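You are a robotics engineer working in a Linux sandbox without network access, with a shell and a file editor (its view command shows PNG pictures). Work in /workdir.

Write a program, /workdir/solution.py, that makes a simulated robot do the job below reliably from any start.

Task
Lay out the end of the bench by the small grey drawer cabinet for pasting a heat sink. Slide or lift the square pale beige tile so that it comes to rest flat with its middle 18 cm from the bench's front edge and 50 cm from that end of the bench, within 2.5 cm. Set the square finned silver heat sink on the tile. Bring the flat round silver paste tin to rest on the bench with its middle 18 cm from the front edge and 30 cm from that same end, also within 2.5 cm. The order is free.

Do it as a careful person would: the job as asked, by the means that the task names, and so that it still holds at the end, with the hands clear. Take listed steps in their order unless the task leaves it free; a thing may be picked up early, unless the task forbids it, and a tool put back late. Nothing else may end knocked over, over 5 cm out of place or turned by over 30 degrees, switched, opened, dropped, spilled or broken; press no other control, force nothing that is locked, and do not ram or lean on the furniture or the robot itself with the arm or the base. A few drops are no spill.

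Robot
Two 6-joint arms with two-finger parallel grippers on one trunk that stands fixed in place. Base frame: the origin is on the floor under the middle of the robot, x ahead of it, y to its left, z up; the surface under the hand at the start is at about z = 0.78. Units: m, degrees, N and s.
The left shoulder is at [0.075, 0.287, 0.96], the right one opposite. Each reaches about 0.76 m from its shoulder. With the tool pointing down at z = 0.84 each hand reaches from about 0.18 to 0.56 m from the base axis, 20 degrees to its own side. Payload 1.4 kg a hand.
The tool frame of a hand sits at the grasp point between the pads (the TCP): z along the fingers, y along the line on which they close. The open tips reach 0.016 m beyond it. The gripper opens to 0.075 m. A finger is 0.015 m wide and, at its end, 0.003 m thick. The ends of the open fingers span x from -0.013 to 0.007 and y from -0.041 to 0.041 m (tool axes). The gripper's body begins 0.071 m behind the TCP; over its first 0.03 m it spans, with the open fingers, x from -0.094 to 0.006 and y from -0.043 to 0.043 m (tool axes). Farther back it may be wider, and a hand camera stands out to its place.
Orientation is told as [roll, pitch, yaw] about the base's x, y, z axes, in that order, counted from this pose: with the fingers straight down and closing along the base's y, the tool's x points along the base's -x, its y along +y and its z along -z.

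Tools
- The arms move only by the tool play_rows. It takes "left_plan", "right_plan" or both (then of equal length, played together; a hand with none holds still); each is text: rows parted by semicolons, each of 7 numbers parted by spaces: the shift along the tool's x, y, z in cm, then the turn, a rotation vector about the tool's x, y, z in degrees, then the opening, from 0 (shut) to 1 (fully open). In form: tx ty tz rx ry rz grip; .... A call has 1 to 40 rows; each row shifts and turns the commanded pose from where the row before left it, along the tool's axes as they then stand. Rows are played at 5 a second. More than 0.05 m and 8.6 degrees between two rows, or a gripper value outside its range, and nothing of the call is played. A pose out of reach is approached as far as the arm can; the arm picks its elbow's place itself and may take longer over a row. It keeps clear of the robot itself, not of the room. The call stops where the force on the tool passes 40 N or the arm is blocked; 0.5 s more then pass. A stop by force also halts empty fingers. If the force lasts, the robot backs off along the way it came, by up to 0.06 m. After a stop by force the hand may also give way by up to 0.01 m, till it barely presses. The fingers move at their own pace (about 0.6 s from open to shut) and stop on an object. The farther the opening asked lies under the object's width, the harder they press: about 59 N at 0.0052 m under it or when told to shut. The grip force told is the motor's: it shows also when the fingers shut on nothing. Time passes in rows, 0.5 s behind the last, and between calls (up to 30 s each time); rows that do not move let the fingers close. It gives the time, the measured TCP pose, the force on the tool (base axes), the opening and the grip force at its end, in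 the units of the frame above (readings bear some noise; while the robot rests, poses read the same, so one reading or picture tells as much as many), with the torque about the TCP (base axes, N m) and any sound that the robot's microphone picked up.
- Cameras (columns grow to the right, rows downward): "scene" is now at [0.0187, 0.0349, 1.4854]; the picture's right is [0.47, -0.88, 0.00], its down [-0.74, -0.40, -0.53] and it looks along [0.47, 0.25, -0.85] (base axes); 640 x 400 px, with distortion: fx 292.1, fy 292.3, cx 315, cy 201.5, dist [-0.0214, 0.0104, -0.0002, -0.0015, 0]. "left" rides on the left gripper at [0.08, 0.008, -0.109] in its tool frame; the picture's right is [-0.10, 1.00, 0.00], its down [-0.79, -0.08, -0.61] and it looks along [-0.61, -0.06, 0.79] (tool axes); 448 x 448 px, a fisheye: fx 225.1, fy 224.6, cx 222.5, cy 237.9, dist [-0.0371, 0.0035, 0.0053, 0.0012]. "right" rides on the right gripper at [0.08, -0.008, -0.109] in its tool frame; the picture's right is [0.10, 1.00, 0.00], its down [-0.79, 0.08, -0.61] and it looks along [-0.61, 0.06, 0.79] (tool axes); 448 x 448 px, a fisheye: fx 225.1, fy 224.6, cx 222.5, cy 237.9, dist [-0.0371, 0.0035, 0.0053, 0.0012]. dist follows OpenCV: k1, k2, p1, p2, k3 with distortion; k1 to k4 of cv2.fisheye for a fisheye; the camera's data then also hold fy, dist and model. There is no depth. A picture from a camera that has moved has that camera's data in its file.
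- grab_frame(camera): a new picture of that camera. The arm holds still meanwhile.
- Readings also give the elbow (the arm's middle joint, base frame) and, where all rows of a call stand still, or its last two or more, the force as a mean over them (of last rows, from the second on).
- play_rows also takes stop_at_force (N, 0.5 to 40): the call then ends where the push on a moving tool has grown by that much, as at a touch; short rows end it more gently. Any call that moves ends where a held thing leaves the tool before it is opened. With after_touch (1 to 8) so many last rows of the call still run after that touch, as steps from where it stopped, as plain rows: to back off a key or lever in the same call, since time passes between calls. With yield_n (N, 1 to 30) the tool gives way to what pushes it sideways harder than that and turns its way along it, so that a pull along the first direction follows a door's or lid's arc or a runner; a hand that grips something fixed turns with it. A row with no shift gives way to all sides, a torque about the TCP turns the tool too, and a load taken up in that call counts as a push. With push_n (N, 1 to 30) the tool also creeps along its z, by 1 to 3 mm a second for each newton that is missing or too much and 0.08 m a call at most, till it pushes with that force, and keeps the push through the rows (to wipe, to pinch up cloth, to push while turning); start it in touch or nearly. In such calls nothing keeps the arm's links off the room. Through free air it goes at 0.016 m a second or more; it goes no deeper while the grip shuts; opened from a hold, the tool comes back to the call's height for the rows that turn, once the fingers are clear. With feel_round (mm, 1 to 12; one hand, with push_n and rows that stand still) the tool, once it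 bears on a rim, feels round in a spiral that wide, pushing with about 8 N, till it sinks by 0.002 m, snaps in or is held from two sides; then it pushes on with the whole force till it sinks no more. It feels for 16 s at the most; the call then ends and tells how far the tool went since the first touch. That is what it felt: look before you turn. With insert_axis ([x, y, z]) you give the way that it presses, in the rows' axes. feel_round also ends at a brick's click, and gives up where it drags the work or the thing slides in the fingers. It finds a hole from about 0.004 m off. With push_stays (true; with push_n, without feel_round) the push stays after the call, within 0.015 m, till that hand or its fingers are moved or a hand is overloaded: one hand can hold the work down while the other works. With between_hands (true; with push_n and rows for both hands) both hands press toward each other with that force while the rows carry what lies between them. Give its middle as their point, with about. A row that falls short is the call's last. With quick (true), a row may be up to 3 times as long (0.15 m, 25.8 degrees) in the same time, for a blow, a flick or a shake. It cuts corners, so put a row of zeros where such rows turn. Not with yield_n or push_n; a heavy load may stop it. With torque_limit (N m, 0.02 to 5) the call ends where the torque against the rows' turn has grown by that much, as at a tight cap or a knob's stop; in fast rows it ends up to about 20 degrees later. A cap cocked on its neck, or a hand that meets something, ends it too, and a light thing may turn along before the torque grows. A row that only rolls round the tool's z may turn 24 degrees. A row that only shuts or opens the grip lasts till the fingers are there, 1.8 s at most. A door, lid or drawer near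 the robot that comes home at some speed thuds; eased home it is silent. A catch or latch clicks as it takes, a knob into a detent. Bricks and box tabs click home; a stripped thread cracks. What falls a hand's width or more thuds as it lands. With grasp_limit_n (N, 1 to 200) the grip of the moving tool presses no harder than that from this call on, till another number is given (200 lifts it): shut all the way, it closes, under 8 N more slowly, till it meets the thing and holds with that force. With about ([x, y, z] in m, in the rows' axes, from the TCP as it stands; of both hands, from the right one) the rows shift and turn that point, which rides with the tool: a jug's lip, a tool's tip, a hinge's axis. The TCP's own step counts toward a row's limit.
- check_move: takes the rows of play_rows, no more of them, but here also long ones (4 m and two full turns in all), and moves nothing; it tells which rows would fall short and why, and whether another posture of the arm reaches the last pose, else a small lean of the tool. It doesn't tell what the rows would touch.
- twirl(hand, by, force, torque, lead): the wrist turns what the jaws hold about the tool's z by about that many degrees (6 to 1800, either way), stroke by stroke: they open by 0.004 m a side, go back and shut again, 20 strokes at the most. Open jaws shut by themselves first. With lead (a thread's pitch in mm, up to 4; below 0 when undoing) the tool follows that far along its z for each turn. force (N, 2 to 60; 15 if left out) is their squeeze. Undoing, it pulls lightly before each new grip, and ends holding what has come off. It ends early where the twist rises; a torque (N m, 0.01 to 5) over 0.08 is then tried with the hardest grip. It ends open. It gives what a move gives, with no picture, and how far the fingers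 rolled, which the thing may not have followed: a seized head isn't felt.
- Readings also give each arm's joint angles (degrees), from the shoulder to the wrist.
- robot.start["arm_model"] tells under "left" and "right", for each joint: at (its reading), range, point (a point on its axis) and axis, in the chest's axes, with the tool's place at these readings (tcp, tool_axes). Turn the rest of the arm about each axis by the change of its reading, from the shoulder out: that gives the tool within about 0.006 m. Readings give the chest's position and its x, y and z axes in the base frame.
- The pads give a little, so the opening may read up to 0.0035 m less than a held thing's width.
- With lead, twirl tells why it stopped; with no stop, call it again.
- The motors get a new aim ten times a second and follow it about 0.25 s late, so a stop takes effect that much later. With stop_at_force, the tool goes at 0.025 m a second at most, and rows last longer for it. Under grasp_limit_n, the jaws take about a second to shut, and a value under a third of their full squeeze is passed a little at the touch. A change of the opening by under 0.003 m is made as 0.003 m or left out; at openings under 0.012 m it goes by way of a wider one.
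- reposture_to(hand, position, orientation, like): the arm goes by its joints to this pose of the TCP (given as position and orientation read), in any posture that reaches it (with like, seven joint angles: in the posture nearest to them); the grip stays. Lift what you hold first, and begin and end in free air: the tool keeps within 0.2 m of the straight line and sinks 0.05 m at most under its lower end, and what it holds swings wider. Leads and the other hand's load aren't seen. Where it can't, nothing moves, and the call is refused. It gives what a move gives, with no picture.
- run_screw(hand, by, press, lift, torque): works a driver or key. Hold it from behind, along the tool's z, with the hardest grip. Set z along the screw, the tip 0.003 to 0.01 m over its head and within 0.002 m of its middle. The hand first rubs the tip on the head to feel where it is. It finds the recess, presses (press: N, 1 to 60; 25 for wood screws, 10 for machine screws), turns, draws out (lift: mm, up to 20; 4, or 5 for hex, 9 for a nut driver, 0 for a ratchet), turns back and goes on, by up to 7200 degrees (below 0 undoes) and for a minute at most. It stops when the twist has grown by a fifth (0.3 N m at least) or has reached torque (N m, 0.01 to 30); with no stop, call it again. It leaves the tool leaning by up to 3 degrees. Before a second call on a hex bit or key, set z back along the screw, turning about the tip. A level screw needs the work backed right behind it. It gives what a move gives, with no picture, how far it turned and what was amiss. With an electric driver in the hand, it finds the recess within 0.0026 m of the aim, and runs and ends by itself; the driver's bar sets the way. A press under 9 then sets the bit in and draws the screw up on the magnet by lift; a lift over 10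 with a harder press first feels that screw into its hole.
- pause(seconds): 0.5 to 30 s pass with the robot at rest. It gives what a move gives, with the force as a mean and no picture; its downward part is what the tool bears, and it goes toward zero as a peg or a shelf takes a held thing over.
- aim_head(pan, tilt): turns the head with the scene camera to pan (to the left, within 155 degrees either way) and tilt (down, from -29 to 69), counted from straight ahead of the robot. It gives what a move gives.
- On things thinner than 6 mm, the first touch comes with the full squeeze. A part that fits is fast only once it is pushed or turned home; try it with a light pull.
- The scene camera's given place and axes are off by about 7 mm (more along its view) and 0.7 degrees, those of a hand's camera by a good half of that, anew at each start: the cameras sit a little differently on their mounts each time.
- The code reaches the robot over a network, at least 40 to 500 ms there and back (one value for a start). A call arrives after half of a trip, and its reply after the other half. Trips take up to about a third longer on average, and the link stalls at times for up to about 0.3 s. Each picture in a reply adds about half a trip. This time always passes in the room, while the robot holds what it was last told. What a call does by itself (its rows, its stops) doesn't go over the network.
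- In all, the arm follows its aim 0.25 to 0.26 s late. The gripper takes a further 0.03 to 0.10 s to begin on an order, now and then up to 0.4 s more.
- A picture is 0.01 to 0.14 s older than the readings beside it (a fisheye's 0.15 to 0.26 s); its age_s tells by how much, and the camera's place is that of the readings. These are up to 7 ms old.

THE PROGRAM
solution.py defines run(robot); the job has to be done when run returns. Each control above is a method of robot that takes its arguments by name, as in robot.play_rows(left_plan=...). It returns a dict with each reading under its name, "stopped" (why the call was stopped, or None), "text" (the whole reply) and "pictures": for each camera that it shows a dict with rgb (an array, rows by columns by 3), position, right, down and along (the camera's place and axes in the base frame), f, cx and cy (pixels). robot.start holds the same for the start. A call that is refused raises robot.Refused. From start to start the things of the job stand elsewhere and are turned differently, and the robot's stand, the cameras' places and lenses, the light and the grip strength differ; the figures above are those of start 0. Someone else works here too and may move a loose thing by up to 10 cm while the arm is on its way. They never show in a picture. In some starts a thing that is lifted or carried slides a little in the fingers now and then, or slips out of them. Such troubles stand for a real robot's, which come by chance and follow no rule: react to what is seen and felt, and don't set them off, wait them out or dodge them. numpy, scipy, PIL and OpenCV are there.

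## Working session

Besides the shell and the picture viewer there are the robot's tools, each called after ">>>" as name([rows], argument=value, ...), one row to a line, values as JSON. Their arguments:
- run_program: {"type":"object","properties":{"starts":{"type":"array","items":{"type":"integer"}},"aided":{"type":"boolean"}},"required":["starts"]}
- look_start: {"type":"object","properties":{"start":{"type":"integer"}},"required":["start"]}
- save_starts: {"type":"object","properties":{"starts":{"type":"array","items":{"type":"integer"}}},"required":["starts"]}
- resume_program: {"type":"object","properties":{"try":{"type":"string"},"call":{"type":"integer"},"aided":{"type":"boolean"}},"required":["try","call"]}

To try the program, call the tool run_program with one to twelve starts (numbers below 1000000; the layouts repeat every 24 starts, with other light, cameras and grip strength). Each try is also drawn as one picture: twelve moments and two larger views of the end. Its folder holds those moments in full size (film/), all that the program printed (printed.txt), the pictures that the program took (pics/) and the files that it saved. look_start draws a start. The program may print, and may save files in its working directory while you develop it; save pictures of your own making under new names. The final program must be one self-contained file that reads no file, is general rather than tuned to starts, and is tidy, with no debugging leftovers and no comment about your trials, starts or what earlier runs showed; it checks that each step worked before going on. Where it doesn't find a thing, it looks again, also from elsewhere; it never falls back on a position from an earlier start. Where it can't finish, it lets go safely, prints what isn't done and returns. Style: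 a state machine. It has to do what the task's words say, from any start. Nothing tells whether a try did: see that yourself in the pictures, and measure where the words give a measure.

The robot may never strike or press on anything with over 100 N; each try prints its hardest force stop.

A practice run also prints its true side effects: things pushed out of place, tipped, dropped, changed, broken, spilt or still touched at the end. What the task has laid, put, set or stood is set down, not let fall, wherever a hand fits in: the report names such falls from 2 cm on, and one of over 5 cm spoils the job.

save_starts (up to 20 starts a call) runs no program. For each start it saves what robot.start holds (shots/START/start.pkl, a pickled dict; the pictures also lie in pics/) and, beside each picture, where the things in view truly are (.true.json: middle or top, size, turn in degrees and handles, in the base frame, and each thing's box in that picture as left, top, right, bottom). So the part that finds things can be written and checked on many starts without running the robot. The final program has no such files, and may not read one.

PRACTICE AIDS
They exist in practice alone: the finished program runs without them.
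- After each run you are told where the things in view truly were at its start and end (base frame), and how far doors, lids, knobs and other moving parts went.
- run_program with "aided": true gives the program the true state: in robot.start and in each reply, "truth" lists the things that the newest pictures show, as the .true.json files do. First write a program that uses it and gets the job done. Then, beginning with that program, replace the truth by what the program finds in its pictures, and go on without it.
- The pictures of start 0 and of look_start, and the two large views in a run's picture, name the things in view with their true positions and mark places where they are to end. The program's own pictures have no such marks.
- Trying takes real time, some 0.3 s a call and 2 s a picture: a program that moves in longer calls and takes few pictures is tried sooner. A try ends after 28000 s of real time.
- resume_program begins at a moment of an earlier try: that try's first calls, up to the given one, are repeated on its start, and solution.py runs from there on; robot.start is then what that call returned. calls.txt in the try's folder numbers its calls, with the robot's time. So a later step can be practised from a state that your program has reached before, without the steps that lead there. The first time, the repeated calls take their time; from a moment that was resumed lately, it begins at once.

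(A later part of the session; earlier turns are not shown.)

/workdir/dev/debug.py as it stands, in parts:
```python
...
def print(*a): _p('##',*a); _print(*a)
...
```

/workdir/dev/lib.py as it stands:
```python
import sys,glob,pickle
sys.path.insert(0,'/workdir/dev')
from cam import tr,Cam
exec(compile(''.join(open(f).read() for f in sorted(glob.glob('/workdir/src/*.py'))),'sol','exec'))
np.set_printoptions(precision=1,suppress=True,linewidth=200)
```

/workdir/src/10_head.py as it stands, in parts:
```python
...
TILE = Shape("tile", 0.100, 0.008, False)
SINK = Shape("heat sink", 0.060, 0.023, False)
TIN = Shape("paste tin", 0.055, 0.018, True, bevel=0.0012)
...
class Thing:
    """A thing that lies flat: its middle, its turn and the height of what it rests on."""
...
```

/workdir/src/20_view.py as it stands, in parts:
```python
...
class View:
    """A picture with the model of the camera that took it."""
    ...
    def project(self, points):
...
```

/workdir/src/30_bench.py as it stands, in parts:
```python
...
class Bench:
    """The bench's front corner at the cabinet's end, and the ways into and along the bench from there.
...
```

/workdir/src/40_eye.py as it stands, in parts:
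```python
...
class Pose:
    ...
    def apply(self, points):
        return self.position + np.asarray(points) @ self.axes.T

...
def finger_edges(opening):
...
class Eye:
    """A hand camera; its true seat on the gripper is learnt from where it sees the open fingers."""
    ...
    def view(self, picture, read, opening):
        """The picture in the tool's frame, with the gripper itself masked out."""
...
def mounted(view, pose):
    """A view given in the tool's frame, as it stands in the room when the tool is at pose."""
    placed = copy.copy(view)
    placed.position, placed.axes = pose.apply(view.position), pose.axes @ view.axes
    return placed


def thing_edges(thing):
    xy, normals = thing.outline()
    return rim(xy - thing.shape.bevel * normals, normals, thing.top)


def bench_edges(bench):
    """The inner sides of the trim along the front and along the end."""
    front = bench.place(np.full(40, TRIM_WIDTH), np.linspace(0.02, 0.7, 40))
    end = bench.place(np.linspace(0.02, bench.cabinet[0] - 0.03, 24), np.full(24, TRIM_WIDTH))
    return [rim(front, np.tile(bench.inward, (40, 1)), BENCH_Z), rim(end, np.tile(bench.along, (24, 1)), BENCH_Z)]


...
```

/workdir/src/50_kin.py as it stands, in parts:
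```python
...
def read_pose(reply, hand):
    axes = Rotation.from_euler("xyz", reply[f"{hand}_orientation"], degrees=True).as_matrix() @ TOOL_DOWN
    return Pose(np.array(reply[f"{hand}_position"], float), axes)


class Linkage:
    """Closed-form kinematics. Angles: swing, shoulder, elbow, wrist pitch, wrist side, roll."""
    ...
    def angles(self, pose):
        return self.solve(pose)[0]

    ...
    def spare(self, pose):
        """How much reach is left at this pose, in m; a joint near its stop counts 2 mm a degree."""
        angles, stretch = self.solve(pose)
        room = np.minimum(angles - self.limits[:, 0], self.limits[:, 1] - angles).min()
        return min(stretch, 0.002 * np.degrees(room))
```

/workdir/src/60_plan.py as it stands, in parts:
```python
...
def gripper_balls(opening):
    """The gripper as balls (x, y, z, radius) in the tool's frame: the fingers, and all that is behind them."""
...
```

```bash
cd /workdir; cut -c1-230 runs/009_start27/debug.txt | head -150
```

```text
SURVEY t <function _Proxy.__getattr__.<locals>.call at 0x7f500efb5760> call 0
   pic 0 scene call 4 tile [333.0 68.0 784.0] y138 t0 sink [439.0 304.0 791.0] y-25 t0 tin [454.0 177.0 789.0] y-54 t0
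CHOOSE t 8.5 call 4
## {'tile': 222, 'heat sink': 261, 'paste tin': 122}
  world [228.7 351.1] ang 0.6 [318.0 166.0] tile [326.4 57.3] uw[94.4 294.9] y49 f0 m1.00 heat sink [430.5 297.0] uw[201.2 56.4] y66 f0 m1.00 paste tin [448.7 169.2] uw[218.0 184.4] y0 f0 m0.85
  plan Push tile right yaw 113 tilt 8 lean 0 -> [414.3 -146.9] [180.0 500.0]
APPROACH t 8.5 call 4
   pic 1 right call 6 tile [333.0 68.0 784.0] y138 t0 sink [439.0 304.0 791.0] y-25 t0 tin [454.0 177.0 789.0] y-54 t0
  correct by [-18.2 3.1 6.7] [5.3 -2.7 -1.6] shift [-18.2 3.1 6.7] [5.3 -2.7 -1.6] tipz 62.7
  move right t 17.9 to [303.9 109.4 819.2] err [-0.8 3.6 3.9] [0.8 -0.2 -0.2] tipz 26.4 sag [0.1 0.5 -0.1 0.3 -0.0 0.1] op 75.0 F [-1.0, -3.4, 1.5]
  move right t 18.9 to [303.9 109.4 819.2] err [-2.0 -5.5 -4.5] [-0.9 0.7 0.1] tipz 18.0 sag [0.0 0.8 -1.6 0.6 0.1 -0.1] op 75.0 F [-1.5, -1.1, 0.3]
  move right t 20.0 to [303.9 109.4 819.2] err [-1.2 0.3 -4.4] [-0.4 0.1 -0.1] tipz 18.1 sag [0.2 0.3 -1.3 0.6 -0.0 0.1] op 75.0 F [1.8, 0.2, -0.5]
   pic 2 right call 10 tile [333.0 68.0 784.0] y138 t0 sink [439.0 304.0 791.0] y-25 t0 tin [454.0 177.0 789.0] y-54 t0
  correct by [-1.6 -1.9 -3.4] [0.0 0.1 -0.1] shift [-19.8 1.2 3.3] [5.3 -2.5 -1.7] tipz 14.8
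  move right t 21.8 to [303.9 109.4 819.2] err [-0.4 -0.4 -3.2] [-0.2 0.1 0.1] tipz 19.3 sag [0.2 0.1 -1.6 0.9 0.0 0.0] op 75.0 F [-1.0, -0.1, -1.1]
  move right t 22.9 to [303.9 109.4 819.2] err [1.1 -0.1 0.8] [0.0 0.0 -0.2] tipz 23.3 sag [0.0 -0.2 -0.9 0.5 0.0 0.1] op 75.0 F [1.3, 2.3, -1.0]
   pic 3 right call 13 tile [333.0 68.0 784.0] y138 t0 sink [439.0 304.0 791.0] y-25 t0 tin [454.0 177.0 789.0] y-54 t0
  correct by [-2.8 -0.0 -0.4] [-0.1 -0.1 0.3] shift [-22.6 1.1 2.9] [5.2 -2.6 -1.4] tipz 23.0
  move right t 24.4 to [303.9 109.4 819.2] err [-0.3 0.8 3.4] [0.3 -0.2 0.2] tipz 25.9 sag [0.1 0.4 -1.4 0.7 0.0 0.0] op 75.0 F [0.5, 1.6, 0.7]
  move right t 25.5 to [303.9 109.4 819.2] err [1.4 0.6 2.9] [-0.0 -0.0 -0.1] tipz 25.4 sag [0.0 -0.3 0.5 -0.5 -0.0 0.0] op 75.0 F [3.0, 4.7, 1.6]
  move right t 26.6 to [303.9 109.4 819.2] err [-2.5 -1.3 -2.8] [-0.2 0.2 0.1] tipz 19.7 sag [0.2 0.3 -1.2 0.4 0.1 0.1] op 75.0 F [-4.0, -5.2, -1.0]
   pic 4 right call 17 tile [333.0 68.0 784.0] y138 t0 sink [439.0 304.0 791.0] y-25 t0 tin [454.0 177.0 789.0] y-54 t0
  correct by [2.1 -1.4 0.3] [-0.0 -0.1 -0.3] shift [-20.5 -0.3 3.2] [5.2 -2.7 -1.7] tipz 19.9
  move right t 28.2 to [303.9 109.4 819.2] err [2.0 2.3 2.6] [0.5 -0.4 0.0] tipz 25.1 sag [0.1 0.3 -0.7 0.4 0.0 0.0] op 75.0 F [3.4, 4.9, 1.6]
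  move right t 29.2 to [303.9 109.4 819.2] err [-1.7 -4.1 -4.7] [-0.9 0.6 0.1] tipz 17.9 sag [0.1 0.3 -1.6 0.5 0.0 -0.1] op 75.0 F [1.1, -0.5, -0.5]
  move right t 30.3 to [303.9 109.4 819.2] err [-0.5 0.5 -1.7] [-0.3 0.2 0.1] tipz 20.9 sag [0.1 -0.4 -0.6 -0.1 0.1 -0.1] op 75.0 F [1.2, 0.3, -0.2]
  move right t 31.8 to [303.9 109.4 799.2] err [3.8 4.6 11.4] [1.3 -0.9 -0.3] tipz 13.9 sag [0.0 0.1 0.6 -0.6 0.0 0.0] op 75.0 F [-1.7, -1.2, 0.9]
## approach: the fingers met something on the way down
WITHDRAW t 31.8 call 21
  move right t 33.9 to [307.7 113.9 846.7] err [0.2 -0.6 -11.1] [-0.7 0.4 -0.2] tipz 38.9 sag [0.0 -1.1 0.8 -0.2 -0.0 0.2] op 75.0 F [4.5, 7.2, 1.4]
SURVEY t 33.9 call 22
   pic 5 scene call 25 tile [333.0 68.0 784.0] y138 t0 sink [439.0 304.0 791.0] y-25 t0 tin [454.0 177.0 789.0] y-54 t0
CHOOSE t 40.5 call 25
## {'tile': 222, 'heat sink': 261, 'paste tin': 122}
  world [228.7 351.1] ang 0.6 [316.0 166.0] tile [326.4 57.3] uw[94.4 294.9] y49 f0 m0.99 heat sink [430.5 296.9] uw[201.2 56.4] y66 f0 m1.00 paste tin [448.7 169.2] uw[218.0 184.4] y0 f0 m0.85
  plan Push tile right yaw 113 tilt 8 lean 0 -> [414.3 -146.8] [180.0 500.0]
APPROACH t 40.5 call 25
   pic 6 right call 27 tile [333.0 68.0 784.0] y138 t0 sink [439.0 304.0 791.0] y-25 t0 tin [454.0 177.0 789.0] y-54 t0
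  correct by [-7.7 2.8 4.9] [5.3 -2.9 -1.6] shift [-17.9 2.7 6.5] [5.3 -2.9 -1.6] tipz 57.6
  move right t 50.0 to [303.9 109.4 819.2] err [-0.3 2.0 -1.5] [-0.1 -0.0 -0.1] tipz 21.0 sag [0.0 -0.7 1.4 -0.7 0.0 -0.0] op 75.0 F [6.1, 9.6, -0.2]
   pic 7 right call 29 tile [333.0 68.0 784.0] y138 t0 sink [439.0 304.0 791.0] y-25 t0 tin [454.0 177.0 789.0] y-54 t0
  correct by [0.0 1.5 1.0] [0.7 -0.1 -0.0] shift [-17.9 4.1 7.5] [6.0 -3.0 -1.7] tipz 22.0
  move right t 51.6 to [303.9 109.4 819.2] err [-1.0 -5.1 -2.7] [-0.9 0.5 -0.1] tipz 19.8 sag [-0.1 -0.7 0.6 -0.8 -0.0 -0.1] op 75.0 F [2.6, 3.2, -1.0]
  move right t 52.7 to [303.9 109.4 819.2] err [1.1 3.9 0.4] [0.9 -0.5 0.1] tipz 22.9 sag [-0.0 -0.5 0.6 -0.1 0.0 -0.1] op 75.0 F [0.4, 1.3, -0.2]
  move right t 53.8 to [303.9 109.4 819.2] err [0.4 -2.8 -2.2] [-0.3 0.1 -0.1] tipz 20.3 sag [-0.1 -0.3 -0.3 0.3 -0.1 -0.1] op 75.0 F [-1.6, -1.7, -0.9]
   pic 8 right call 33 tile [333.0 68.0 784.0] y138 t0 sink [439.0 304.0 791.0] y-25 t0 tin [454.0 177.0 789.0] y-54 t0
  correct by [-4.1 -2.3 -4.6] [-0.7 0.3 0.3] shift [-22.1 1.8 2.9] [5.3 -2.6 -1.4] tipz 15.8
  move right t 55.8 to [303.9 109.4 819.2] err [-2.0 0.4 -0.7] [-0.0 0.3 0.0] tipz 21.8 sag [-0.0 -0.3 -0.5 0.3 0.1 -0.0] op 75.0 F [2.6, 5.3, -0.7]
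  move right t 56.9 to [303.9 109.4 819.2] err [-1.3 -0.9 -1.3] [-0.2 0.1 0.0] tipz 21.3 sag [0.0 0.0 -1.4 0.7 0.1 0.0] op 75.0 F [-0.5, -1.0, -0.7]
  move right t 58.0 to [303.9 109.4 819.2] err [0.2 1.0 3.1] [0.1 -0.1 -0.0] tipz 25.6 sag [0.1 -0.1 -0.5 0.1 0.1 0.1] op 75.0 F [1.1, 1.7, 0.4]
   pic 9 right call 37 tile [333.0 68.0 784.0] y138 t0 sink [439.0 304.0 791.0] y-25 t0 tin [454.0 177.0 789.0] y-54 t0
  correct by [-0.3 -0.6 0.2] [-0.0 0.1 -0.0] shift [-22.3 1.2 3.1] [5.3 -2.6 -1.4] tipz 25.9
  move right t 59.8 to [303.9 109.4 819.2] err [0.1 -0.9 -1.3] [0.1 0.0 0.4] tipz 21.2 sag [0.0 0.4 -1.7 0.9 0.2 -0.3] op 75.0 F [-2.4, -2.5, -0.4]
  move right t 60.9 to [303.9 109.4 819.2] err [-1.4 0.2 -1.0] [-0.1 0.1 0.1] tipz 21.5 sag [0.1 0.4 -1.9 1.0 0.1 -0.2] op 75.0 F [0.3, -0.8, 0.7]
  move right t 62.0 to [303.9 109.4 819.2] err [2.1 2.1 4.1] [0.3 -0.2 -0.1] tipz 26.6 sag [0.1 -0.3 0.3 -0.2 0.1 -0.2] op 75.0 F [3.6, 5.0, 1.4]
  move right t 63.6 to [303.9 109.4 799.2] err [-0.1 2.1 8.0] [1.0 -0.6 0.1] tipz 10.4 sag [0.2 1.2 -1.3 0.7 0.2 -0.1] op 75.0 F [-3.1, -6.2, 0.4]
## approach: the fingers met something on the way down
WITHDRAW t 63.6 call 41
  move right t 65.7 to [303.8 111.5 846.7] err [-1.2 -1.8 -12.0] [-1.3 0.8 0.1] tipz 38.1 sag [0.2 -0.8 0.5 -0.2 0.2 -0.2] op 75.0 F [3.7, 7.5, 0.1]
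SURVEY t 65.7 call 42
   pic 10 scene call 45 tile [333.0 68.0 784.0] y138 t0 sink [439.0 304.0 791.0] y-25 t0 tin [454.0 177.0 789.0] y-54 t0
CHOOSE t 72.4 call 45
## {'tile': 222, 'heat sink': 261, 'paste tin': 122}
  world [228.7 351.0] ang 0.6 [316.0 166.0] tile [326.4 57.3] uw[94.4 294.8] y49 f0 m0.99 heat sink [430.5 296.9] uw[201.2 56.3] y66 f0 m1.00 paste tin [448.8 169.2] uw[218.1 184.3] y0 f0 m0.84
  plan Push tile right yaw 113 tilt 8 lean 0 -> [414.3 -146.9] [180.0 500.0]
APPROACH t 72.4 call 45
   pic 11 right call 47 tile [333.0 68.0 784.0] y138 t0 sink [439.0 304.0 791.0] y-25 t0 tin [454.0 177.0 789.0] y-54 t0
  correct by [-6.9 2.2 5.0] [5.3 -2.8 -1.6] shift [-18.0 2.9 6.6] [5.3 -2.8 -1.6] tipz 62.6
  move right t 81.8 to [303.9 109.4 819.2] err [2.4 2.9 7.4] [1.0 -0.7 0.0] tipz 29.9 sag [0.1 0.6 0.4 -0.1 -0.1 -0.1] op 75.0 F [1.8, 1.8, 2.2]
  move right t 82.8 to [303.9 109.4 819.2] err [-2.5 -3.8 -4.7] [-0.8 0.7 0.1] tipz 17.8 sag [0.1 0.5 -0.5 -0.1 0.0 -0.2] op 75.0 F [-0.5, -0.8, 1.8]
  move right t 83.9 to [303.9 109.4 819.2] err [-1.9 -2.7 -5.0] [-0.7 0.1 -0.2] tipz 17.5 sag [0.2 0.6 -1.7 0.5 -0.3 0.0] op 75.0 F [1.8, 3.3, 1.3]
   pic 12 right call 51 tile [333.0 68.0 784.0] y138 t0 sink [439.0 304.0 791.0] y-25 t0 tin [454.0 177.0 789.0] y-54 t0
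  correct by [-1.4 -1.7 -3.5] [-0.1 0.2 -0.1] shift [-19.4 1.2 3.1] [5.2 -2.6 -1.7] tipz 14.1
  move right t 85.7 to [303.9 109.4 819.2] err [0.3 -1.4 -3.3] [-0.5 0.4 -0.1] tipz 19.2 sag [0.1 -0.1 -0.9 -0.0 -0.2 -0.0] op 75.0 F [-6.1, -7.6, 0.5]
  move right t 86.8 to [303.9 109.4 819.2] err [-0.3 1.1 -1.8] [0.3 -0.1 0.1] tipz 20.7 sag [0.2 0.2 -1.7 0.8 -0.1 -0.0] op 75.0 F [3.1, 3.5, -2.0]
  move right t 87.8 to [303.9 109.4 819.2] err [1.2 -0.4 0.5] [0.0 0.1 -0.1] tipz 23.0 sag [0.0 -0.0 -1.2 0.5 -0.1 -0.0] op 75.0 F [1.6, 2.4, -0.5]
   pic 13 right call 55 tile [333.0 68.0 784.0] y138 t0 sink [439.0 304.0 791.0] y-25 t0 tin [454.0 177.0 789.0] y-54 t0
  correct by [-2.9 0.3 0.2] [-0.0 -0.0 0.3] shift [-22.3 1.5 3.3] [5.2 -2.6 -1.4] tipz 23.2
  move right t 89.4 to [303.9 109.4 819.2] err [-0.2 -0.3 0.6] [-0.0 -0.1 0.1] tipz 23.1 sag [0.1 0.2 -1.5 0.6 -0.2 -0.1] op 75.0 F [-0.5, -0.5, -0.3]
   pic 14 right call 57 tile [333.0 68.0 784.0] y138 t0 sink [439.0 304.0 791.0] y-25 t0 tin [454.0 177.0 789.0] y-54 t0
  correct by [-0.4 -0.2 -0.1] [0.0 0.1 -0.0] shift [-22.7 1.3 3.1] [5.3 -2.6 -1.4] tipz 23.0
  move right t 91.4 to [303.9 109.4 799.2] err [1.3 2.8 5.4] [0.7 -0.4 0.0] tipz 7.8 sag [0.1 0.4 -1.0 0.4 -0.1 -0.1] op 75.0 F [0.9, 1.9, 1.5]
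## approach: the fingers met something on the way down
WITHDRAW t 91.4 call 58
  move right t 93.7 to [305.2 112.2 846.7] err [-0.4 -1.5 -6.1] [-0.6 0.3 -0.2] tipz 43.9 sag [0.1 0.1 -1.5 0.8 -0.2 -0.0] op 75.0 F [4.7, 7.6, -0.5]
SURVEY t 93.7 call 59
   pic 15 scene call 62 tile [333.0 68.0 784.0] y138 t0 sink [439.0 304.0 791.0] y-25 t0 tin [454.0 177.0 789.0] y-54 t0
CHOOSE t 100.4 call 62
## {'tile': 222, 'heat sink': 261, 'paste tin': 122}
  world [228.6 351.0] ang 0.6 [316.0 166.0] tile [326.4 57.3] uw[94.4 294.8] y49 f0 m0.99 heat sink [430.5 296.9] uw[201.2 56.3] y66 f0 m1.00 paste tin [448.7 169.2] uw[218.0 184.3] y0 f0 m0.85
  plan Push tile right yaw 113 tilt 8 lean 0 -> [414.3 -146.9] [180.0 500.0]
APPROACH t 100.4 call 62
   pic 16 right call 64 tile [333.0 68.0 784.0] y138 t0 sink [439.0 304.0 791.0] y-25 t0 tin [454.0 177.0 789.0] y-54 t0
  correct by [-6.8 2.3 5.4] [5.2 -2.8 -1.6] shift [-18.1 2.9 7.0] [5.2 -2.8 -1.6] tipz 65.0
  move right t 110.0 to [303.9 109.4 819.2] err [0.9 -3.4 2.3] [-0.4 -0.1 -0.1] tipz 24.9 sag [0.2 0.8 -1.1 0.2 -0.2 0.0] op 75.0 F [4.3, 4.4, 0.4]
  move right t 111.1 to [303.9 109.4 819.2] err [1.5 2.8 -0.9] [0.5 0.1 -0.1] tipz 21.6 sag [0.2 0.1 0.2 -0.0 0.0 0.0] op 75.0 F [0.9, -1.0, 0.7]
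  move right t 112.1 to [303.9 109.4 819.2] err [-0.2 -2.4 -5.0] [-0.4 -0.1 0.0] tipz 17.6 sag [0.2 0.4 -1.3 1.0 -0.2 -0.0] op 75.0 F [2.4, 1.2, -1.1]
   pic 17 right call 68 tile [333.0 68.0 784.0] y138 t0 sink [439.0 304.0 791.0] y-25 t0 tin [454.0 177.0 789.0] y-54 t0
  correct by [-1.3 -1.5 -3.8] [-0.0 0.2 -0.1] shift [-19.4 1.4 3.2] [5.2 -2.7 -1.7] tipz 13.8
  move right t 114.0 to [303.9 109.4 819.2] err [1.0 1.5 2.9] [0.2 -0.1 0.2] tipz 25.4 sag [0.1 0.1 -0.2 0.3 -0.2 -0.2] op 75.0 F [2.5, 2.0, 1.7]
  move right t 115.1 to [303.9 109.4 819.2] err [-1.4 -0.9 -1.6] [-0.2 0.3 -0.2] tipz 20.9 sag [0.2 0.1 -0.5 0.4 -0.1 0.0] op 75.0 F [-4.9, -8.9, -1.4]
  move right t 116.2 to [303.9 109.4 819.2] err [0.4 -0.7 1.4] [-0.1 0.1 0.0] tipz 23.9 sag [0.1 0.1 -0.2 0.0 -0.1 -0.1] op 75.0 F [3.0, 5.9, -1.4]
   pic 18 right call 72 tile [333.0 68.0 784.0] y138 t0 sink [439.0 304.0 791.0] y-25 t0 tin [454.0 177.0 789.0] y-54 t0
  correct by [-1.7 -0.6 -0.2] [0.0 0.1 0.1] shift [-21.1 0.8 3.1] [5.2 -2.6 -1.6] tipz 23.7
  move right t 118.4 to [303.9 109.4 799.2] err [0.2 -0.5 2.5] [0.3 -0.1 -0.1] tipz 5.0 sag [0.1 0.8 -1.1 0.5 -0.0 -0.0] op 75.0 F [-0.8, -0.6, 2.5]
PUSH t 118.4 call 73
   pic 19 right call 74 tile [333.0 68.0 784.0] y138 t0 sink [439.0 304.0 791.0] y-25 t0 tin [454.0 177.0 789.0] y-54 t0
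  correct by [0.0 0.0 0.5] [-0.2 -0.3 0.0] shift [-21.1 0.8 3.6] [5.0 -2.9 -1.6] tipz 5.5
  move right t 120.6 to [314.0 85.9 799.2] err [-3.4 13.3 2.3] [2.5 0.4 0.1] tipz 4.6 sag [0.5 0.6 -0.1 1.2 1.4 0.5] op 75.0 F [0.8, 2.4, 1.6]
   pic 20 right call 76 tile [333.0 68.0 784.0] y138 t0 sink [439.0 304.0 791.0] y-25 t0 tin [454.0 177.0 789.0] y-54 t0
  correct by [0.0 0.0 1.2] [0.1 0.2 -0.0] shift [-21.1 0.8 4.7] [5.0 -2.8 -1.6] tipz 5.8
  move right t 122.8 to [320.6 76.2 799.2] err [0.4 4.1 3.6] [1.0 -0.4 0.2] tipz 6.0 sag [0.6 1.1 -0.3 1.7 1.6 0.5] op 75.0 F [-1.2, -0.5, 1.6]
   pic 21 right call 78 tile [343.0 56.0 784.0] y142 t0 sink [439.0 304.0 791.0] y-25 t0 tin [454.0 177.0 789.0] y-54 t0
  correct by [0.0 0.0 0.2] [0.1 -0.2 -0.0] shift [-21.1 0.8 4.9] [5.2 -3.0 -1.6] tipz 6.2
  move right t 125.0 to [330.6 57.3 799.2] err [-0.4 6.1 3.2] [1.2 -0.3 0.2] tipz 5.6 sag [0.8 1.4 -0.1 2.2 2.0 0.6] op 75.0 F [2.3, 7.2, 2.0]
   pic 22 right call 80 tile [352.0 41.0 784.0] y145 t0 sink [439.0 304.0 791.0] y-25 t0 tin [454.0 177.0 789.0] y-54 t0
  correct by [0.0 0.0 0.2] [-0.0 -0.2 -0.0] shift [-21.1 0.8 5.1] [5.1 -3.2 -1.6] tipz 5.8
  move right t 127.2 to [339.5 40.1 799.2] err [2.9 -1.6 3.1] [-0.1 -0.0 0.1] tipz 5.6 sag [0.6 1.4 0.4 1.6 2.0 0.2] op 75.0 F [1.3, 5.9, 3.5]
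   pic 23 right call 82 tile [365.0 16.0 784.0] y148 t0 sink [439.0 304.0 791.0] y-25 t0 tin [454.0 177.0 789.0] y-54 t0
  correct by [0.0 0.0 0.0] [-0.2 -0.3 -0.0] shift [-21.1 0.8 5.1] [5.0 -3.4 -1.5] tipz 5.6
  move right t 129.4 to [351.4 15.2 799.2] err [-3.6 9.7 2.6] [1.8 0.0 0.1] tipz 5.0 sag [1.1 1.8 0.4 2.3 3.0 0.7] op 75.0 F [1.5, 7.0, 3.4]
   pic 24 right call 84 tile [372.0 3.0 784.0] y150 t0 sink [439.0 304.0 791.0] y-25 t0 tin [454.0 177.0 789.0] y-54 t0
  correct by [0.0 0.0 0.6] [-0.1 -0.1 -0.0] shift [-21.1 0.8 5.7] [4.9 -3.6 -1.5] tipz 5.6
  move right t 131.6 to [356.8 1.6 799.2] err [1.6 -0.6 3.3] [0.3 -0.2 0.2] tipz 5.8 sag [0.9 2.0 0.4 2.2 3.1 0.4] op 75.0 F [0.6, 3.9, 4.8]
   pic 25 right call 86 tile [383.0 -21.0 784.0] y152 t0 sink [439.0 304.0 791.0] y-25 t0 tin [454.0 177.0 789.0] y-54 t0
  correct by [0.0 0.0 -0.3] [-0.2 -0.3 -0.0] shift [-21.1 0.8 5.4] [4.7 -3.9 -1.5] tipz 5.6
  move right t 133.8 to [367.2 -22.4 799.2] err [-0.6 5.6 2.6] [1.1 -0.1 0.0] tipz 5.0 sag [1.1 2.0 0.6 2.4 3.7 0.6] op 75.0 F [1.7, 7.6, 5.3]
   pic 26 right call 88 tile [392.0 -39.0 784.0] y153 t0 sink [439.0 304.0 791.0] y-25 t0 tin [454.0 177.0 789.0] y-54 t0
  correct by [0.0 0.0 0.6] [-0.1 -0.2 -0.0] shift [-21.1 0.8 6.0] [4.6 -4.1 -1.5] tipz 5.6
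  move right t 136.0 to [375.1 -40.3 799.2] err [2.7 -1.5 2.8] [-0.0 -0.2 -0.2] tipz 5.3 sag [0.9 2.0 0.9 2.1 3.5 0.5] op 75.0 F [0.0, 6.6, 6.0]
   pic 27 right call 90 tile [404.0 -65.0 784.0] y155 t0 sink [439.0 304.0 791.0] y-25 t0 tin [454.0 177.0 789.0] y-54 t0
  correct by [0.0 0.0 -0.0] [-0.2 -0.2 -0.0] shift [-21.1 0.8 6.0] [4.4 -4.3 -1.5] tipz 5.4
  move right t 138.2 to [385.6 -65.7 799.2] err [-1.6 6.9 2.7] [1.5 0.0 0.2] tipz 5.1 sag [1.2 2.0 0.9 2.4 4.0 0.7] op 75.0 F [0.9, 7.9, 6.6]
   pic 28 right call 92 tile [412.0 -82.0 784.0] y156 t0 sink [439.0 304.0 791.0] y-25 t0 tin [454.0 177.0 789.0] y-54 t0
  correct by [0.0 0.0 0.5] [-0.1 -0.2 -0.0] shift [-21.1 0.8 6.5] [4.3 -4.5 -1.5] tipz 5.7
  move right t 140.4 to [390.9 -83.1 799.2] err [-0.1 2.8 2.9] [0.4 -0.4 0.5] tipz 5.4 sag [1.4 2.0 0.8 2.5 4.0 0.5] op 75.0 F [1.2, 8.6, 6.8]
   pic 29 right call 94 tile [419.0 -104.0 784.0] y157 t0 sink [439.0 304.0 791.0] y-25 t0 tin [454.0 177.0 789.0] y-54 t0
  correct by [0.0 0.0 0.3] [-0.2 -0.3 -0.0] shift [-21.1 0.8 6.8] [4.1 -4.7 -1.5] tipz 5.7
  move right t 142.6 to [398.8 -104.1 799.2] err [0.8 -1.8 3.0] [-0.7 -0.4 0.8] tipz 5.6 sag [1.4 2.0 0.9 2.0 3.4 -0.1] op 75.0 F [0.6, 6.8, 5.3]
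   pic 30 right call 96 tile [430.0 -131.0 784.0] y157 t0 sink [439.0 304.0 791.0] y-25 t0 tin [454.0 177.0 789.0] y-54 t0
  correct by [0.0 0.0 -0.1] [-0.4 -0.3 -0.0] shift [-21.1 0.8 6.7] [3.7 -5.1 -1.4] tipz 5.5
  move right t 144.2 to [401.0 -110.7 799.2] err [-1.0 4.3 2.9] [0.3 0.0 0.6] tipz 5.4 sag [1.5 2.0 1.3 1.6 3.6 -0.2] op 75.0 F [0.1, 6.9, 7.9]
   pic 31 right call 98 tile [430.0 -132.0 784.0] y157 t0 sink [439.0 304.0 791.0] y-25 t0 tin [454.0 177.0 789.0] y-54 t0
  correct by [0.0 0.0 0.1] [-0.1 -0.0 0.0] shift [-21.1 0.8 6.8] [3.6 -5.1 -1.4] tipz 5.5
  move right t 145.8 to [401.6 -110.7 799.2] err [-1.5 3.7 2.7] [0.1 -0.0 0.9] tipz 5.2 sag [1.5 2.0 1.5 1.2 3.8 -0.5] op 74.9 F [-4.1, 6.4, 8.8]
   pic 32 right call 100 tile [430.0 -132.0 784.0] y157 t0 sink [439.0 304.0 791.0] y-25 t0 tin [454.0 177.0 789.0] y-54 t0
  correct by [0.0 0.0 -0.0] [0.0 -0.1 -0.0] shift [-21.1 0.8 6.7] [3.7 -5.1 -1.4] tipz 5.1
  move right t 147.4 to [401.4 -111.2 799.2] err [-1.2 3.4 2.7] [0.5 -0.0 -0.2] tipz 5.2 sag [1.5 2.0 1.6 1.1 4.0 -0.1] op 75.0 F [-4.9, 5.5, 10.1]
   pic 33 right call 102 tile [430.0 -133.0 784.0] y157 t0 sink [439.0 304.0 791.0] y-25 t0 tin [454.0 177.0 789.0] y-54 t0
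  correct by [0.0 0.0 0.1] [0.2 0.1 0.0] shift [-21.1 0.8 6.9] [3.8 -5.0 -1.4] tipz 5.3
```

View /workdir/runs/009_start27/film.png

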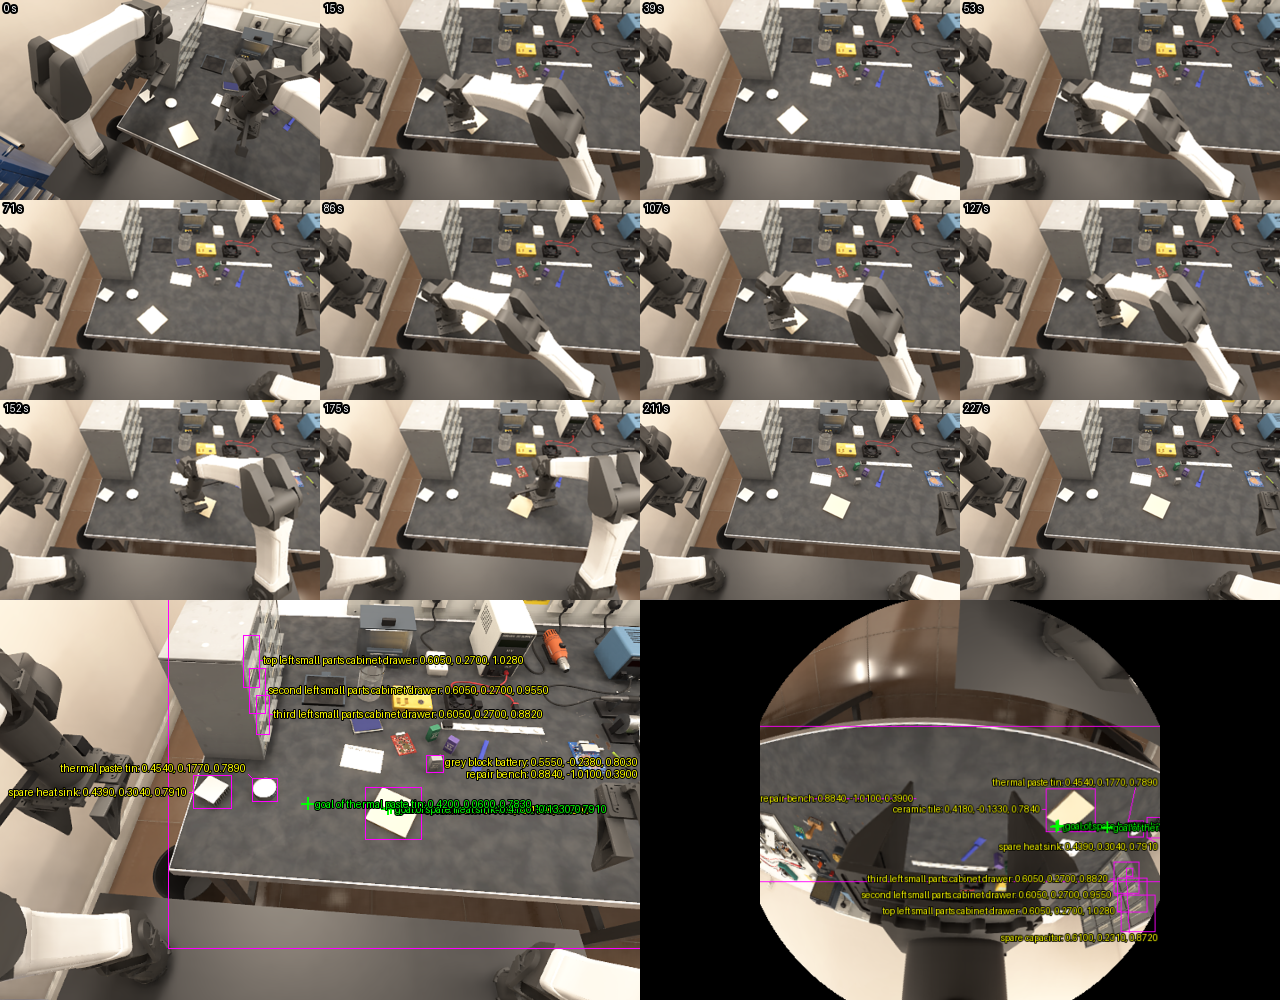

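```bash
cd /workdir; cut -c1-200 runs/009_start27/debug.txt | sed -n '155,230p' | grep -v '^   pic'; cat > dev/ov.py <<'EOF'
from lib import *
SH={s.name:s for s in (TILE,SINK,TIN)}
def load(run): return pickle.load(open(f'/workdir/runs/{run}/log.pkl','rb'))
def rec_view(r):
    e=Eye(); e.seats=list(r['seats']); return e.view(r['pic'],Pose(*r['read']),r['opening'])
def rec_things(r): return {SH[n]:Thing(SH[n],*v) for n,v in r['things'].items()}
def draw(v,pose,marks,opening,k=2,extra=()):
    im=cv2.resize(v.rgb.astype(np.uint8)[...,::-1],None,fx=k,fy=k,interpolation=cv2.INTER_CUBIC)
    m=mounted(v,pose)
    for pts,_ in marks:
        for p in m.project(pts): cv2.circle(im,tuple(np.clip(np.round((p+.5)*k-.5),-9999,9999).astype(int).tolist()),1,(0,0,255),-1)
    for p in v.project(finger_edges(opening)[0]): cv2.circle(im,tuple(np.round((p+.5)*k-.5).astype(int).tolist()),1,(0,255,0),-1)
    return im
if __name__=='__main__':
    st,log=load(sys.argv[1]); ims=[]
    for i in map(int,sys.argv[2:]):
        r=log[i]; v=rec_view(r); th=rec_things(r); b=Bench(*r['bench'])
        pose=Pose(*r['pose'])
        marks=[thing_edges(t) for t in th.values()]+bench_edges(b)
        ims.append(draw(v,pose,marks,r['opening'],k=1.5 if len(sys.argv)>3 else 2))
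    cv2.imwrite('/workdir/v/a.png',np.hstack(ims))
EOF
cd dev; python3 ov.py 009_start27 19 24; python3 -c "
from ov import *
st,log=load('009_start27')
print(np.array(log[30]['seats'])[:12]*[1e3,1e3,1e3,57,57,57])
"
```

```text
WITHDRAW t 149.0 call 104
  move right t 151.8 to [400.7 -107.7 846.7] err [-6.7 -28.5 -18.3] [-5.5 2.5 -0.7] tipz 32.0 sag [0.3 0.5 -0.1 0.4 1.0 -0.2] op 75.0 F [-0.7, 0.1, -1.9]
SURVEY t 151.8 call 105
CHOOSE t 157.3 call 108
## {'tile': 31, 'heat sink': 473, 'paste tin': 122}
  world [228.6 351.1] ang 0.7 [316.0 166.0] tile [422.6 -176.4] uw[188.0 529.6] y67 f0 m0.99 heat sink [430.5 296.9] uw[201.2 56.4] y66 f0 m1.00 paste tin [448.7 169.2] uw[218.0 184.4] y0 f0 m0.84
  plan Push tile right yaw -74 tilt 8 lean 0 -> [414.3 -146.8] [180.0 500.0]
APPROACH t 157.3 call 108
  correct by [10.4 -11.7 3.8] [1.8 -4.9 -1.8] shift [-0.1 -11.3 7.3] [1.8 -4.9 -1.8] tipz 60.6
  move right t 168.1 to [435.8 -223.3 819.2] err [1.8 -0.6 -0.1] [0.3 -0.2 0.0] tipz 22.4 sag [-0.3 0.1 0.1 0.1 0.2 -0.4] op 75.0 F [-4.6, -0.7, 1.0]
  correct by [0.1 0.6 -2.2] [-1.3 -0.9 0.3] shift [-0.0 -10.7 5.0] [0.6 -5.8 -1.4] tipz 20.1
  move right t 169.7 to [435.8 -223.3 819.2] err [-1.4 0.1 -1.0] [-0.3 0.1 0.1] tipz 21.4 sag [-0.1 0.2 -0.2 0.2 -0.0 -0.3] op 75.0 F [-1.4, 0.0, 0.5]
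  move right t 170.7 to [435.8 -223.3 819.2] err [-0.4 0.2 -0.0] [-0.1 0.2 0.1] tipz 22.5 sag [-0.1 0.1 -0.0 0.0 -0.1 -0.4] op 75.0 F [-4.8, 0.1, 0.1]
  correct by [0.1 -0.3 -0.5] [-0.3 0.0 -0.0] shift [0.1 -11.0 4.6] [0.3 -5.8 -1.4] tipz 22.0
  move right t 172.8 to [435.8 -223.3 799.2] err [-0.6 -1.0 0.3] [-0.0 0.1 -0.2] tipz 2.8 sag [-0.1 0.2 -0.1 -0.0 -0.1 -0.3] op 75.0 F [0.2, 0.4, 1.8]
PUSH t 172.8 call 116
  correct by [0.0 0.0 -0.1] [0.4 -0.5 0.0] shift [0.1 -11.0 4.5] [0.7 -6.4 -1.5] tipz 2.7
  move right t 175.0 to [427.8 -200.4 799.2] err [2.3 -3.7 0.9] [-0.7 -0.4 -0.2] tipz 3.4 sag [-0.4 0.2 0.1 -0.1 -0.7 -0.4] op 75.0 F [-3.9, -3.9, 1.3]
  correct by [0.0 0.0 -0.1] [0.2 -0.0 0.0] shift [0.1 -11.0 4.4] [1.0 -6.4 -1.5] tipz 3.3
  move right t 177.0 to [423.7 -184.1 799.2] err [1.7 -0.6 0.8] [-0.4 -0.7 -0.1] tipz 3.3 sag [-0.3 0.4 -0.1 0.3 -1.1 -0.3] op 75.0 F [-0.1, -1.5, 1.2]
  correct by [0.0 0.0 0.0] [0.3 0.1 -0.0] shift [0.1 -11.0 4.4] [1.2 -6.2 -1.5] tipz 3.3
  move right t 179.7 to [428.4 -194.0 801.3] err [0.6 -0.4 -0.3] [0.1 0.1 0.1] tipz 4.3 sag [-0.1 -0.2 0.2 -0.1 0.1 -0.2] op 75.0 F [1.8, 0.3, -1.8]
WITHDRAW t 179.7 call 123
  move right t 181.9 to [429.0 -194.4 846.7] err [-2.0 -1.4 -1.8] [-0.0 -0.0 0.1] tipz 48.2 sag [-0.2 0.1 -0.6 0.4 0.0 -0.3] op 75.0 F [-0.3, 0.6, -2.9]
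SURVEY t 181.9 call 124
CHOOSE t 190.0 call 127
## {'tile': 1, 'heat sink': 445, 'paste tin': 122}
  world [228.6 351.1] ang 0.6 [316.0 166.0] tile [415.5 -147.3] uw[181.3 500.5] y66 f0 m0.99 heat sink [430.5 296.9] uw[201.2 56.4] y66 f0 m1.00 paste tin [448.8 169.2] uw[218.1 184.4] y0 f0 m0.84
  plan Carry paste tin left yaw -110 tilt 10 lean 0 -> [412.0 53.1] [180.0 300.0]
APPROACH t 190.0 call 127
  correct by [-8.7 -13.1 -3.1] [5.8 -2.9 -1.3] shift [-8.7 -13.1 -3.1] [5.8 -2.9 -1.3] tipz 64.3
  move left t 199.1 to [449.4 170.9 826.8] err [-24.3 13.6 17.2] [1.4 4.0 1.3] tipz 47.2 sag [1.0 2.0 -0.9 -4.0 0.1 0.0] op 75.0 F [-10.9, 5.6, 5.7]
  move left t 200.5 to [449.4 170.9 826.8] err [10.4 -10.8 -7.6] [-0.6 -1.7 -1.1] tipz 22.4 sag [0.2 0.7 -0.1 -1.9 0.1 -0.1] op 75.0 F [-5.7, 1.1, 1.2]
  move left t 201.8 to [449.4 170.9 826.8] err [4.1 -1.8 -8.3] [-0.2 -0.5 -0.3] tipz 21.7 sag [0.1 -0.2 -0.2 -0.5 0.0 0.1] op 75.0 F [4.9, -1.5, -1.6]
## approach: the paste tin seems to have been moved
WITHDRAW t 201.8 call 133
  move left t 204.1 to [453.5 169.2 846.8] err [1.3 -0.8 -1.0] [-0.0 -0.4 -0.0] tipz 49.0 sag [0.1 -0.2 -0.4 0.0 0.1 0.0] op 75.0 F [0.1, 0.2, -2.6]
SURVEY t 204.1 call 134
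CHOOSE t 210.5 call 137
## {'tile': 1, 'heat sink': 445, 'paste tin': 122}
  world [228.7 351.1] ang 0.6 [316.0 166.0] tile [415.5 -147.3] uw[181.2 500.5] y66 f0 m0.99 heat sink [430.5 297.0] uw[201.2 56.4] y66 f0 m1.00 paste tin [448.8 169.2] uw[218.1 184.4] y0 f0 m0.84
  plan Carry paste tin left yaw -110 tilt 10 lean 0 -> [412.0 53.1] [180.0 300.0]
APPROACH t 210.5 call 137
  correct by [-4.3 -5.8 0.3] [5.8 -3.4 -1.1] shift [-8.7 -12.3 -1.2] [5.8 -3.4 -1.1] tipz 64.9
   STOPPED ['stops so far: 1', 'stopped in row 7 (left hand): the arm was blocked; the commanded pose is now the measured one']
## approach: stopped in row 7 (left hand): the arm was blocked; the commanded pose is now the measured one
WITHDRAW t 219.9 call 140
  move left t 221.0 to [422.9 187.6 846.7] err [-1.9 0.5 0.8] [0.1 0.4 0.1] tipz 50.8 sag [-0.0 0.1 -0.0 -0.3 0.0 -0.1] op 75.0 F [-1.4, -0.5, -1.6]
SURVEY t 221.0 call 141
CHOOSE t 227.1 call 144
## {'tile': 1, 'heat sink': 445, 'paste tin': 122}
  world [228.6 351.0] ang 0.6 [316.0 166.0] tile [415.5 -147.3] uw[181.2 500.4] y66 f0 m0.99 heat sink [430.5 297.0] uw[201.2 56.3] y66 f0 m1.00 paste tin [448.8 169.2] uw[218.1 184.3] y0 f0 m0.84Traceback (most recent call last):
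  File "<string>", line 4, in <module>
    print(np.array(log[30]['seats'])[:12]*[1e3,1e3,1e3,57,57,57])
          ~~~~~~~~~~~~~~~~~~~~~~~~~~~~~~~^~~~~~~~~~~~~~~~~~~~~~~
ValueError: operands could not be broadcast together with shapes (0,) (6,) 
```

View /workdir/v/a.png

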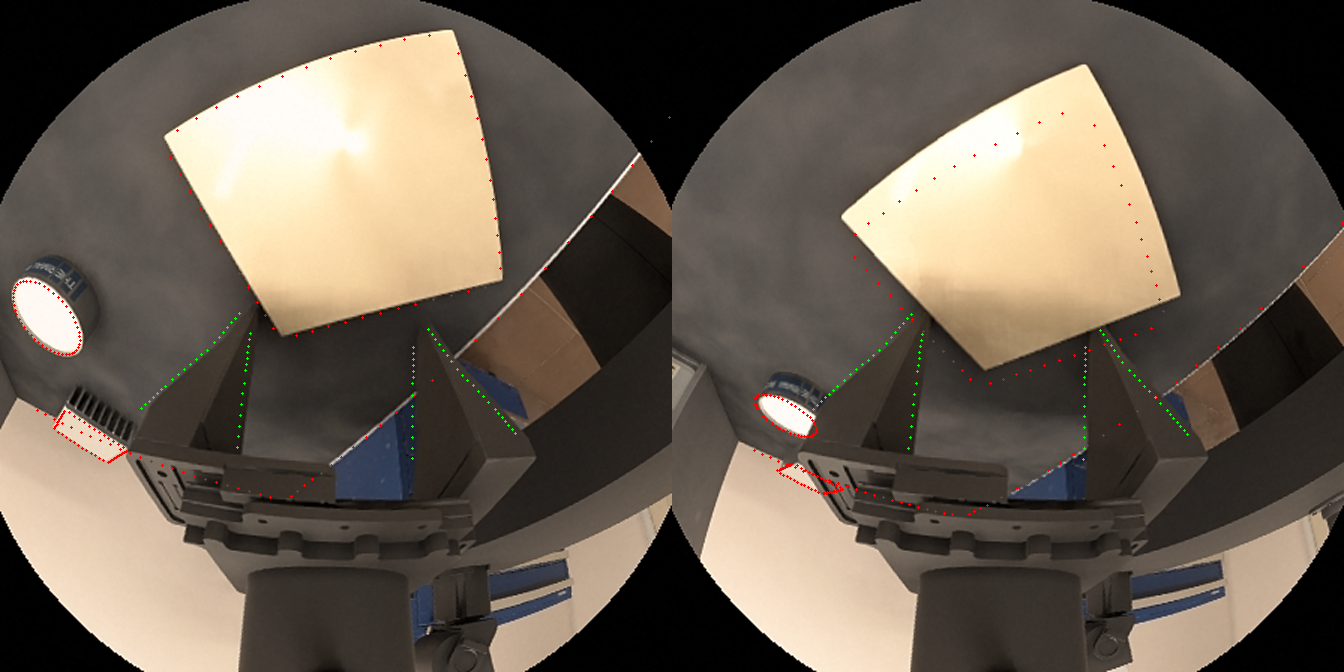

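```bash
cd /workdir/dev; grep -n "pic.*left" ../runs/009_start27/debug.txt | cut -c1-60; python3 - <<'EOF'
from ov import *
st,log=load('009_start27')
L=Linkage(st,'left')
ims=[]
for i,r in enumerate(log):
    if r['cam']=='left':
        print(i,np.degrees(L.angles(Pose(*r['read']))),L.spare(Pose(*r['read'])),r['read'][0]*1e3)
        ims.append(r['pic']['rgb'][...,::-1])
print(np.degrees(L.limits).T)
cv2.imwrite('/workdir/v/a.png',np.hstack(ims))
EOF
sed -n '128,141p' ../runs/009_start27/calls.txt; ls ../runs/009_start27/film
```

```text
193:   pic 43 left call 129 tile [418.0 -133.0 784.0] y155 t
198:   pic 44 left call 133 tile [418.0 -133.0 784.0] y155 t
209:   pic 46 left call 139 tile [418.0 -133.0 784.0] y155 t
43 [-12.4  63.4 -83.5 -71.2 -10.1  97.4] 0.04113741930422808 [429.4 232.8 863.8]
44 [-15.6  50.4 -72.8 -68.9 -16.5  93.6] 0.04881011453813327 [462.2 182.3 821.6]
46 [-11.5  62.7 -82.8 -71.3  -9.9  98.5] 0.03896200984878031 [433.8 238.4 862.5]
[[-173.   -28.  -161.2 -101.8  -88.  -118. ]
 [ 148.   178.    11.8   74.2   88.   118. ]]
128 196.6 s play_rows
129 196.7 s grab_frame
130 199.1 s play_rows
131 200.5 s play_rows
132 201.8 s play_rows
133 202.0 s grab_frame
134 204.1 s play_rows
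135 209.4 s play_rows
136 210.5 s aim_head
137 210.7 s grab_frame
138 217.3 s play_rows
139 217.5 s grab_frame
140 219.9 s play_rows
141 221.0 s play_rows
00_0s.png
01_15s.png
02_39s.png
03_53s.png
04_71s.png
05_86s.png
06_107s.png
07_127s.png
08_152s.png
09_175s.png
10_211s.png
11_227s.png
```

View /workdir/v/a.png

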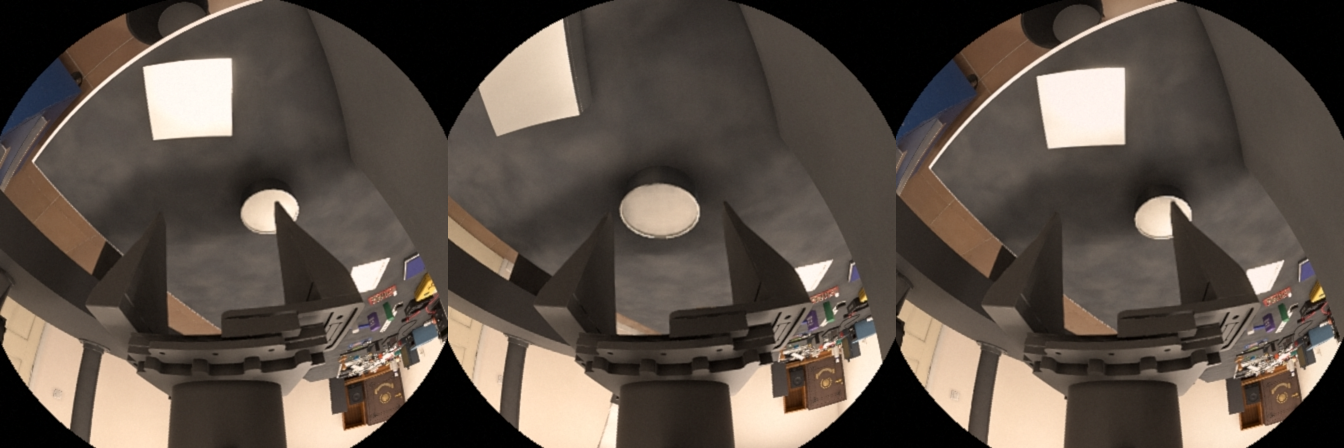

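```bash
cd /workdir/dev; python3 - <<'EOF'
from lib import *
ims=[]
def draw(pic,state,st,hand):
    v=View(pic); k=3
    im=cv2.resize(np.clip((v.rgb/255)**0.6*255,0,255).astype(np.uint8)[...,::-1],None,fx=k,fy=k,interpolation=cv2.INTER_CUBIC)
    p=read_pose(state,hand); f,b=gripper_balls(0.075)
    for x in b:
        c=p.apply(x[:3]); u=v.project(c); r=x[3]*v.focal[0]/((c-v.position)@v.axes[:,2])
        cv2.circle(im,tuple((u*k).astype(int).tolist()),int(r*k),(0,0,255),1)
    for x in f: cv2.circle(im,tuple((v.project(p.apply(x[:3]))*k).astype(int).tolist()),2,(0,255,0),-1)
    u=(v.project(p.apply([-0.044,0,-0.166]))*k).astype(int); cv2.circle(im,tuple(u.tolist()),4,(255,0,0),-1)
    u=(v.project(p.apply([-0.03,0,-0.12]))*k).astype(int)
    im=cv2.copyMakeBorder(im,300,300,300,300,0)
    return im[u[1]+50:u[1]+550,u[0]+50:u[0]+550]
st,log=pickle.load(open('/workdir/runs/007_start25/log.pkl','rb'))
s2=[r for t,r in log if t=='scene2']; s1=[r for t,r in log if t=='scene']
ims=[draw(s2[1]['pictures']['scene'],s2[1]['state'],st,'left'),draw(s2[2]['pictures']['scene'],s2[2]['state'],st,'right'),draw(s1[1]['pictures']['scene'],s1[1]['state'],st,'left')]
cv2.imwrite('/workdir/v/a.png',np.hstack(ims))
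EOF
```

```text
(no output)
```

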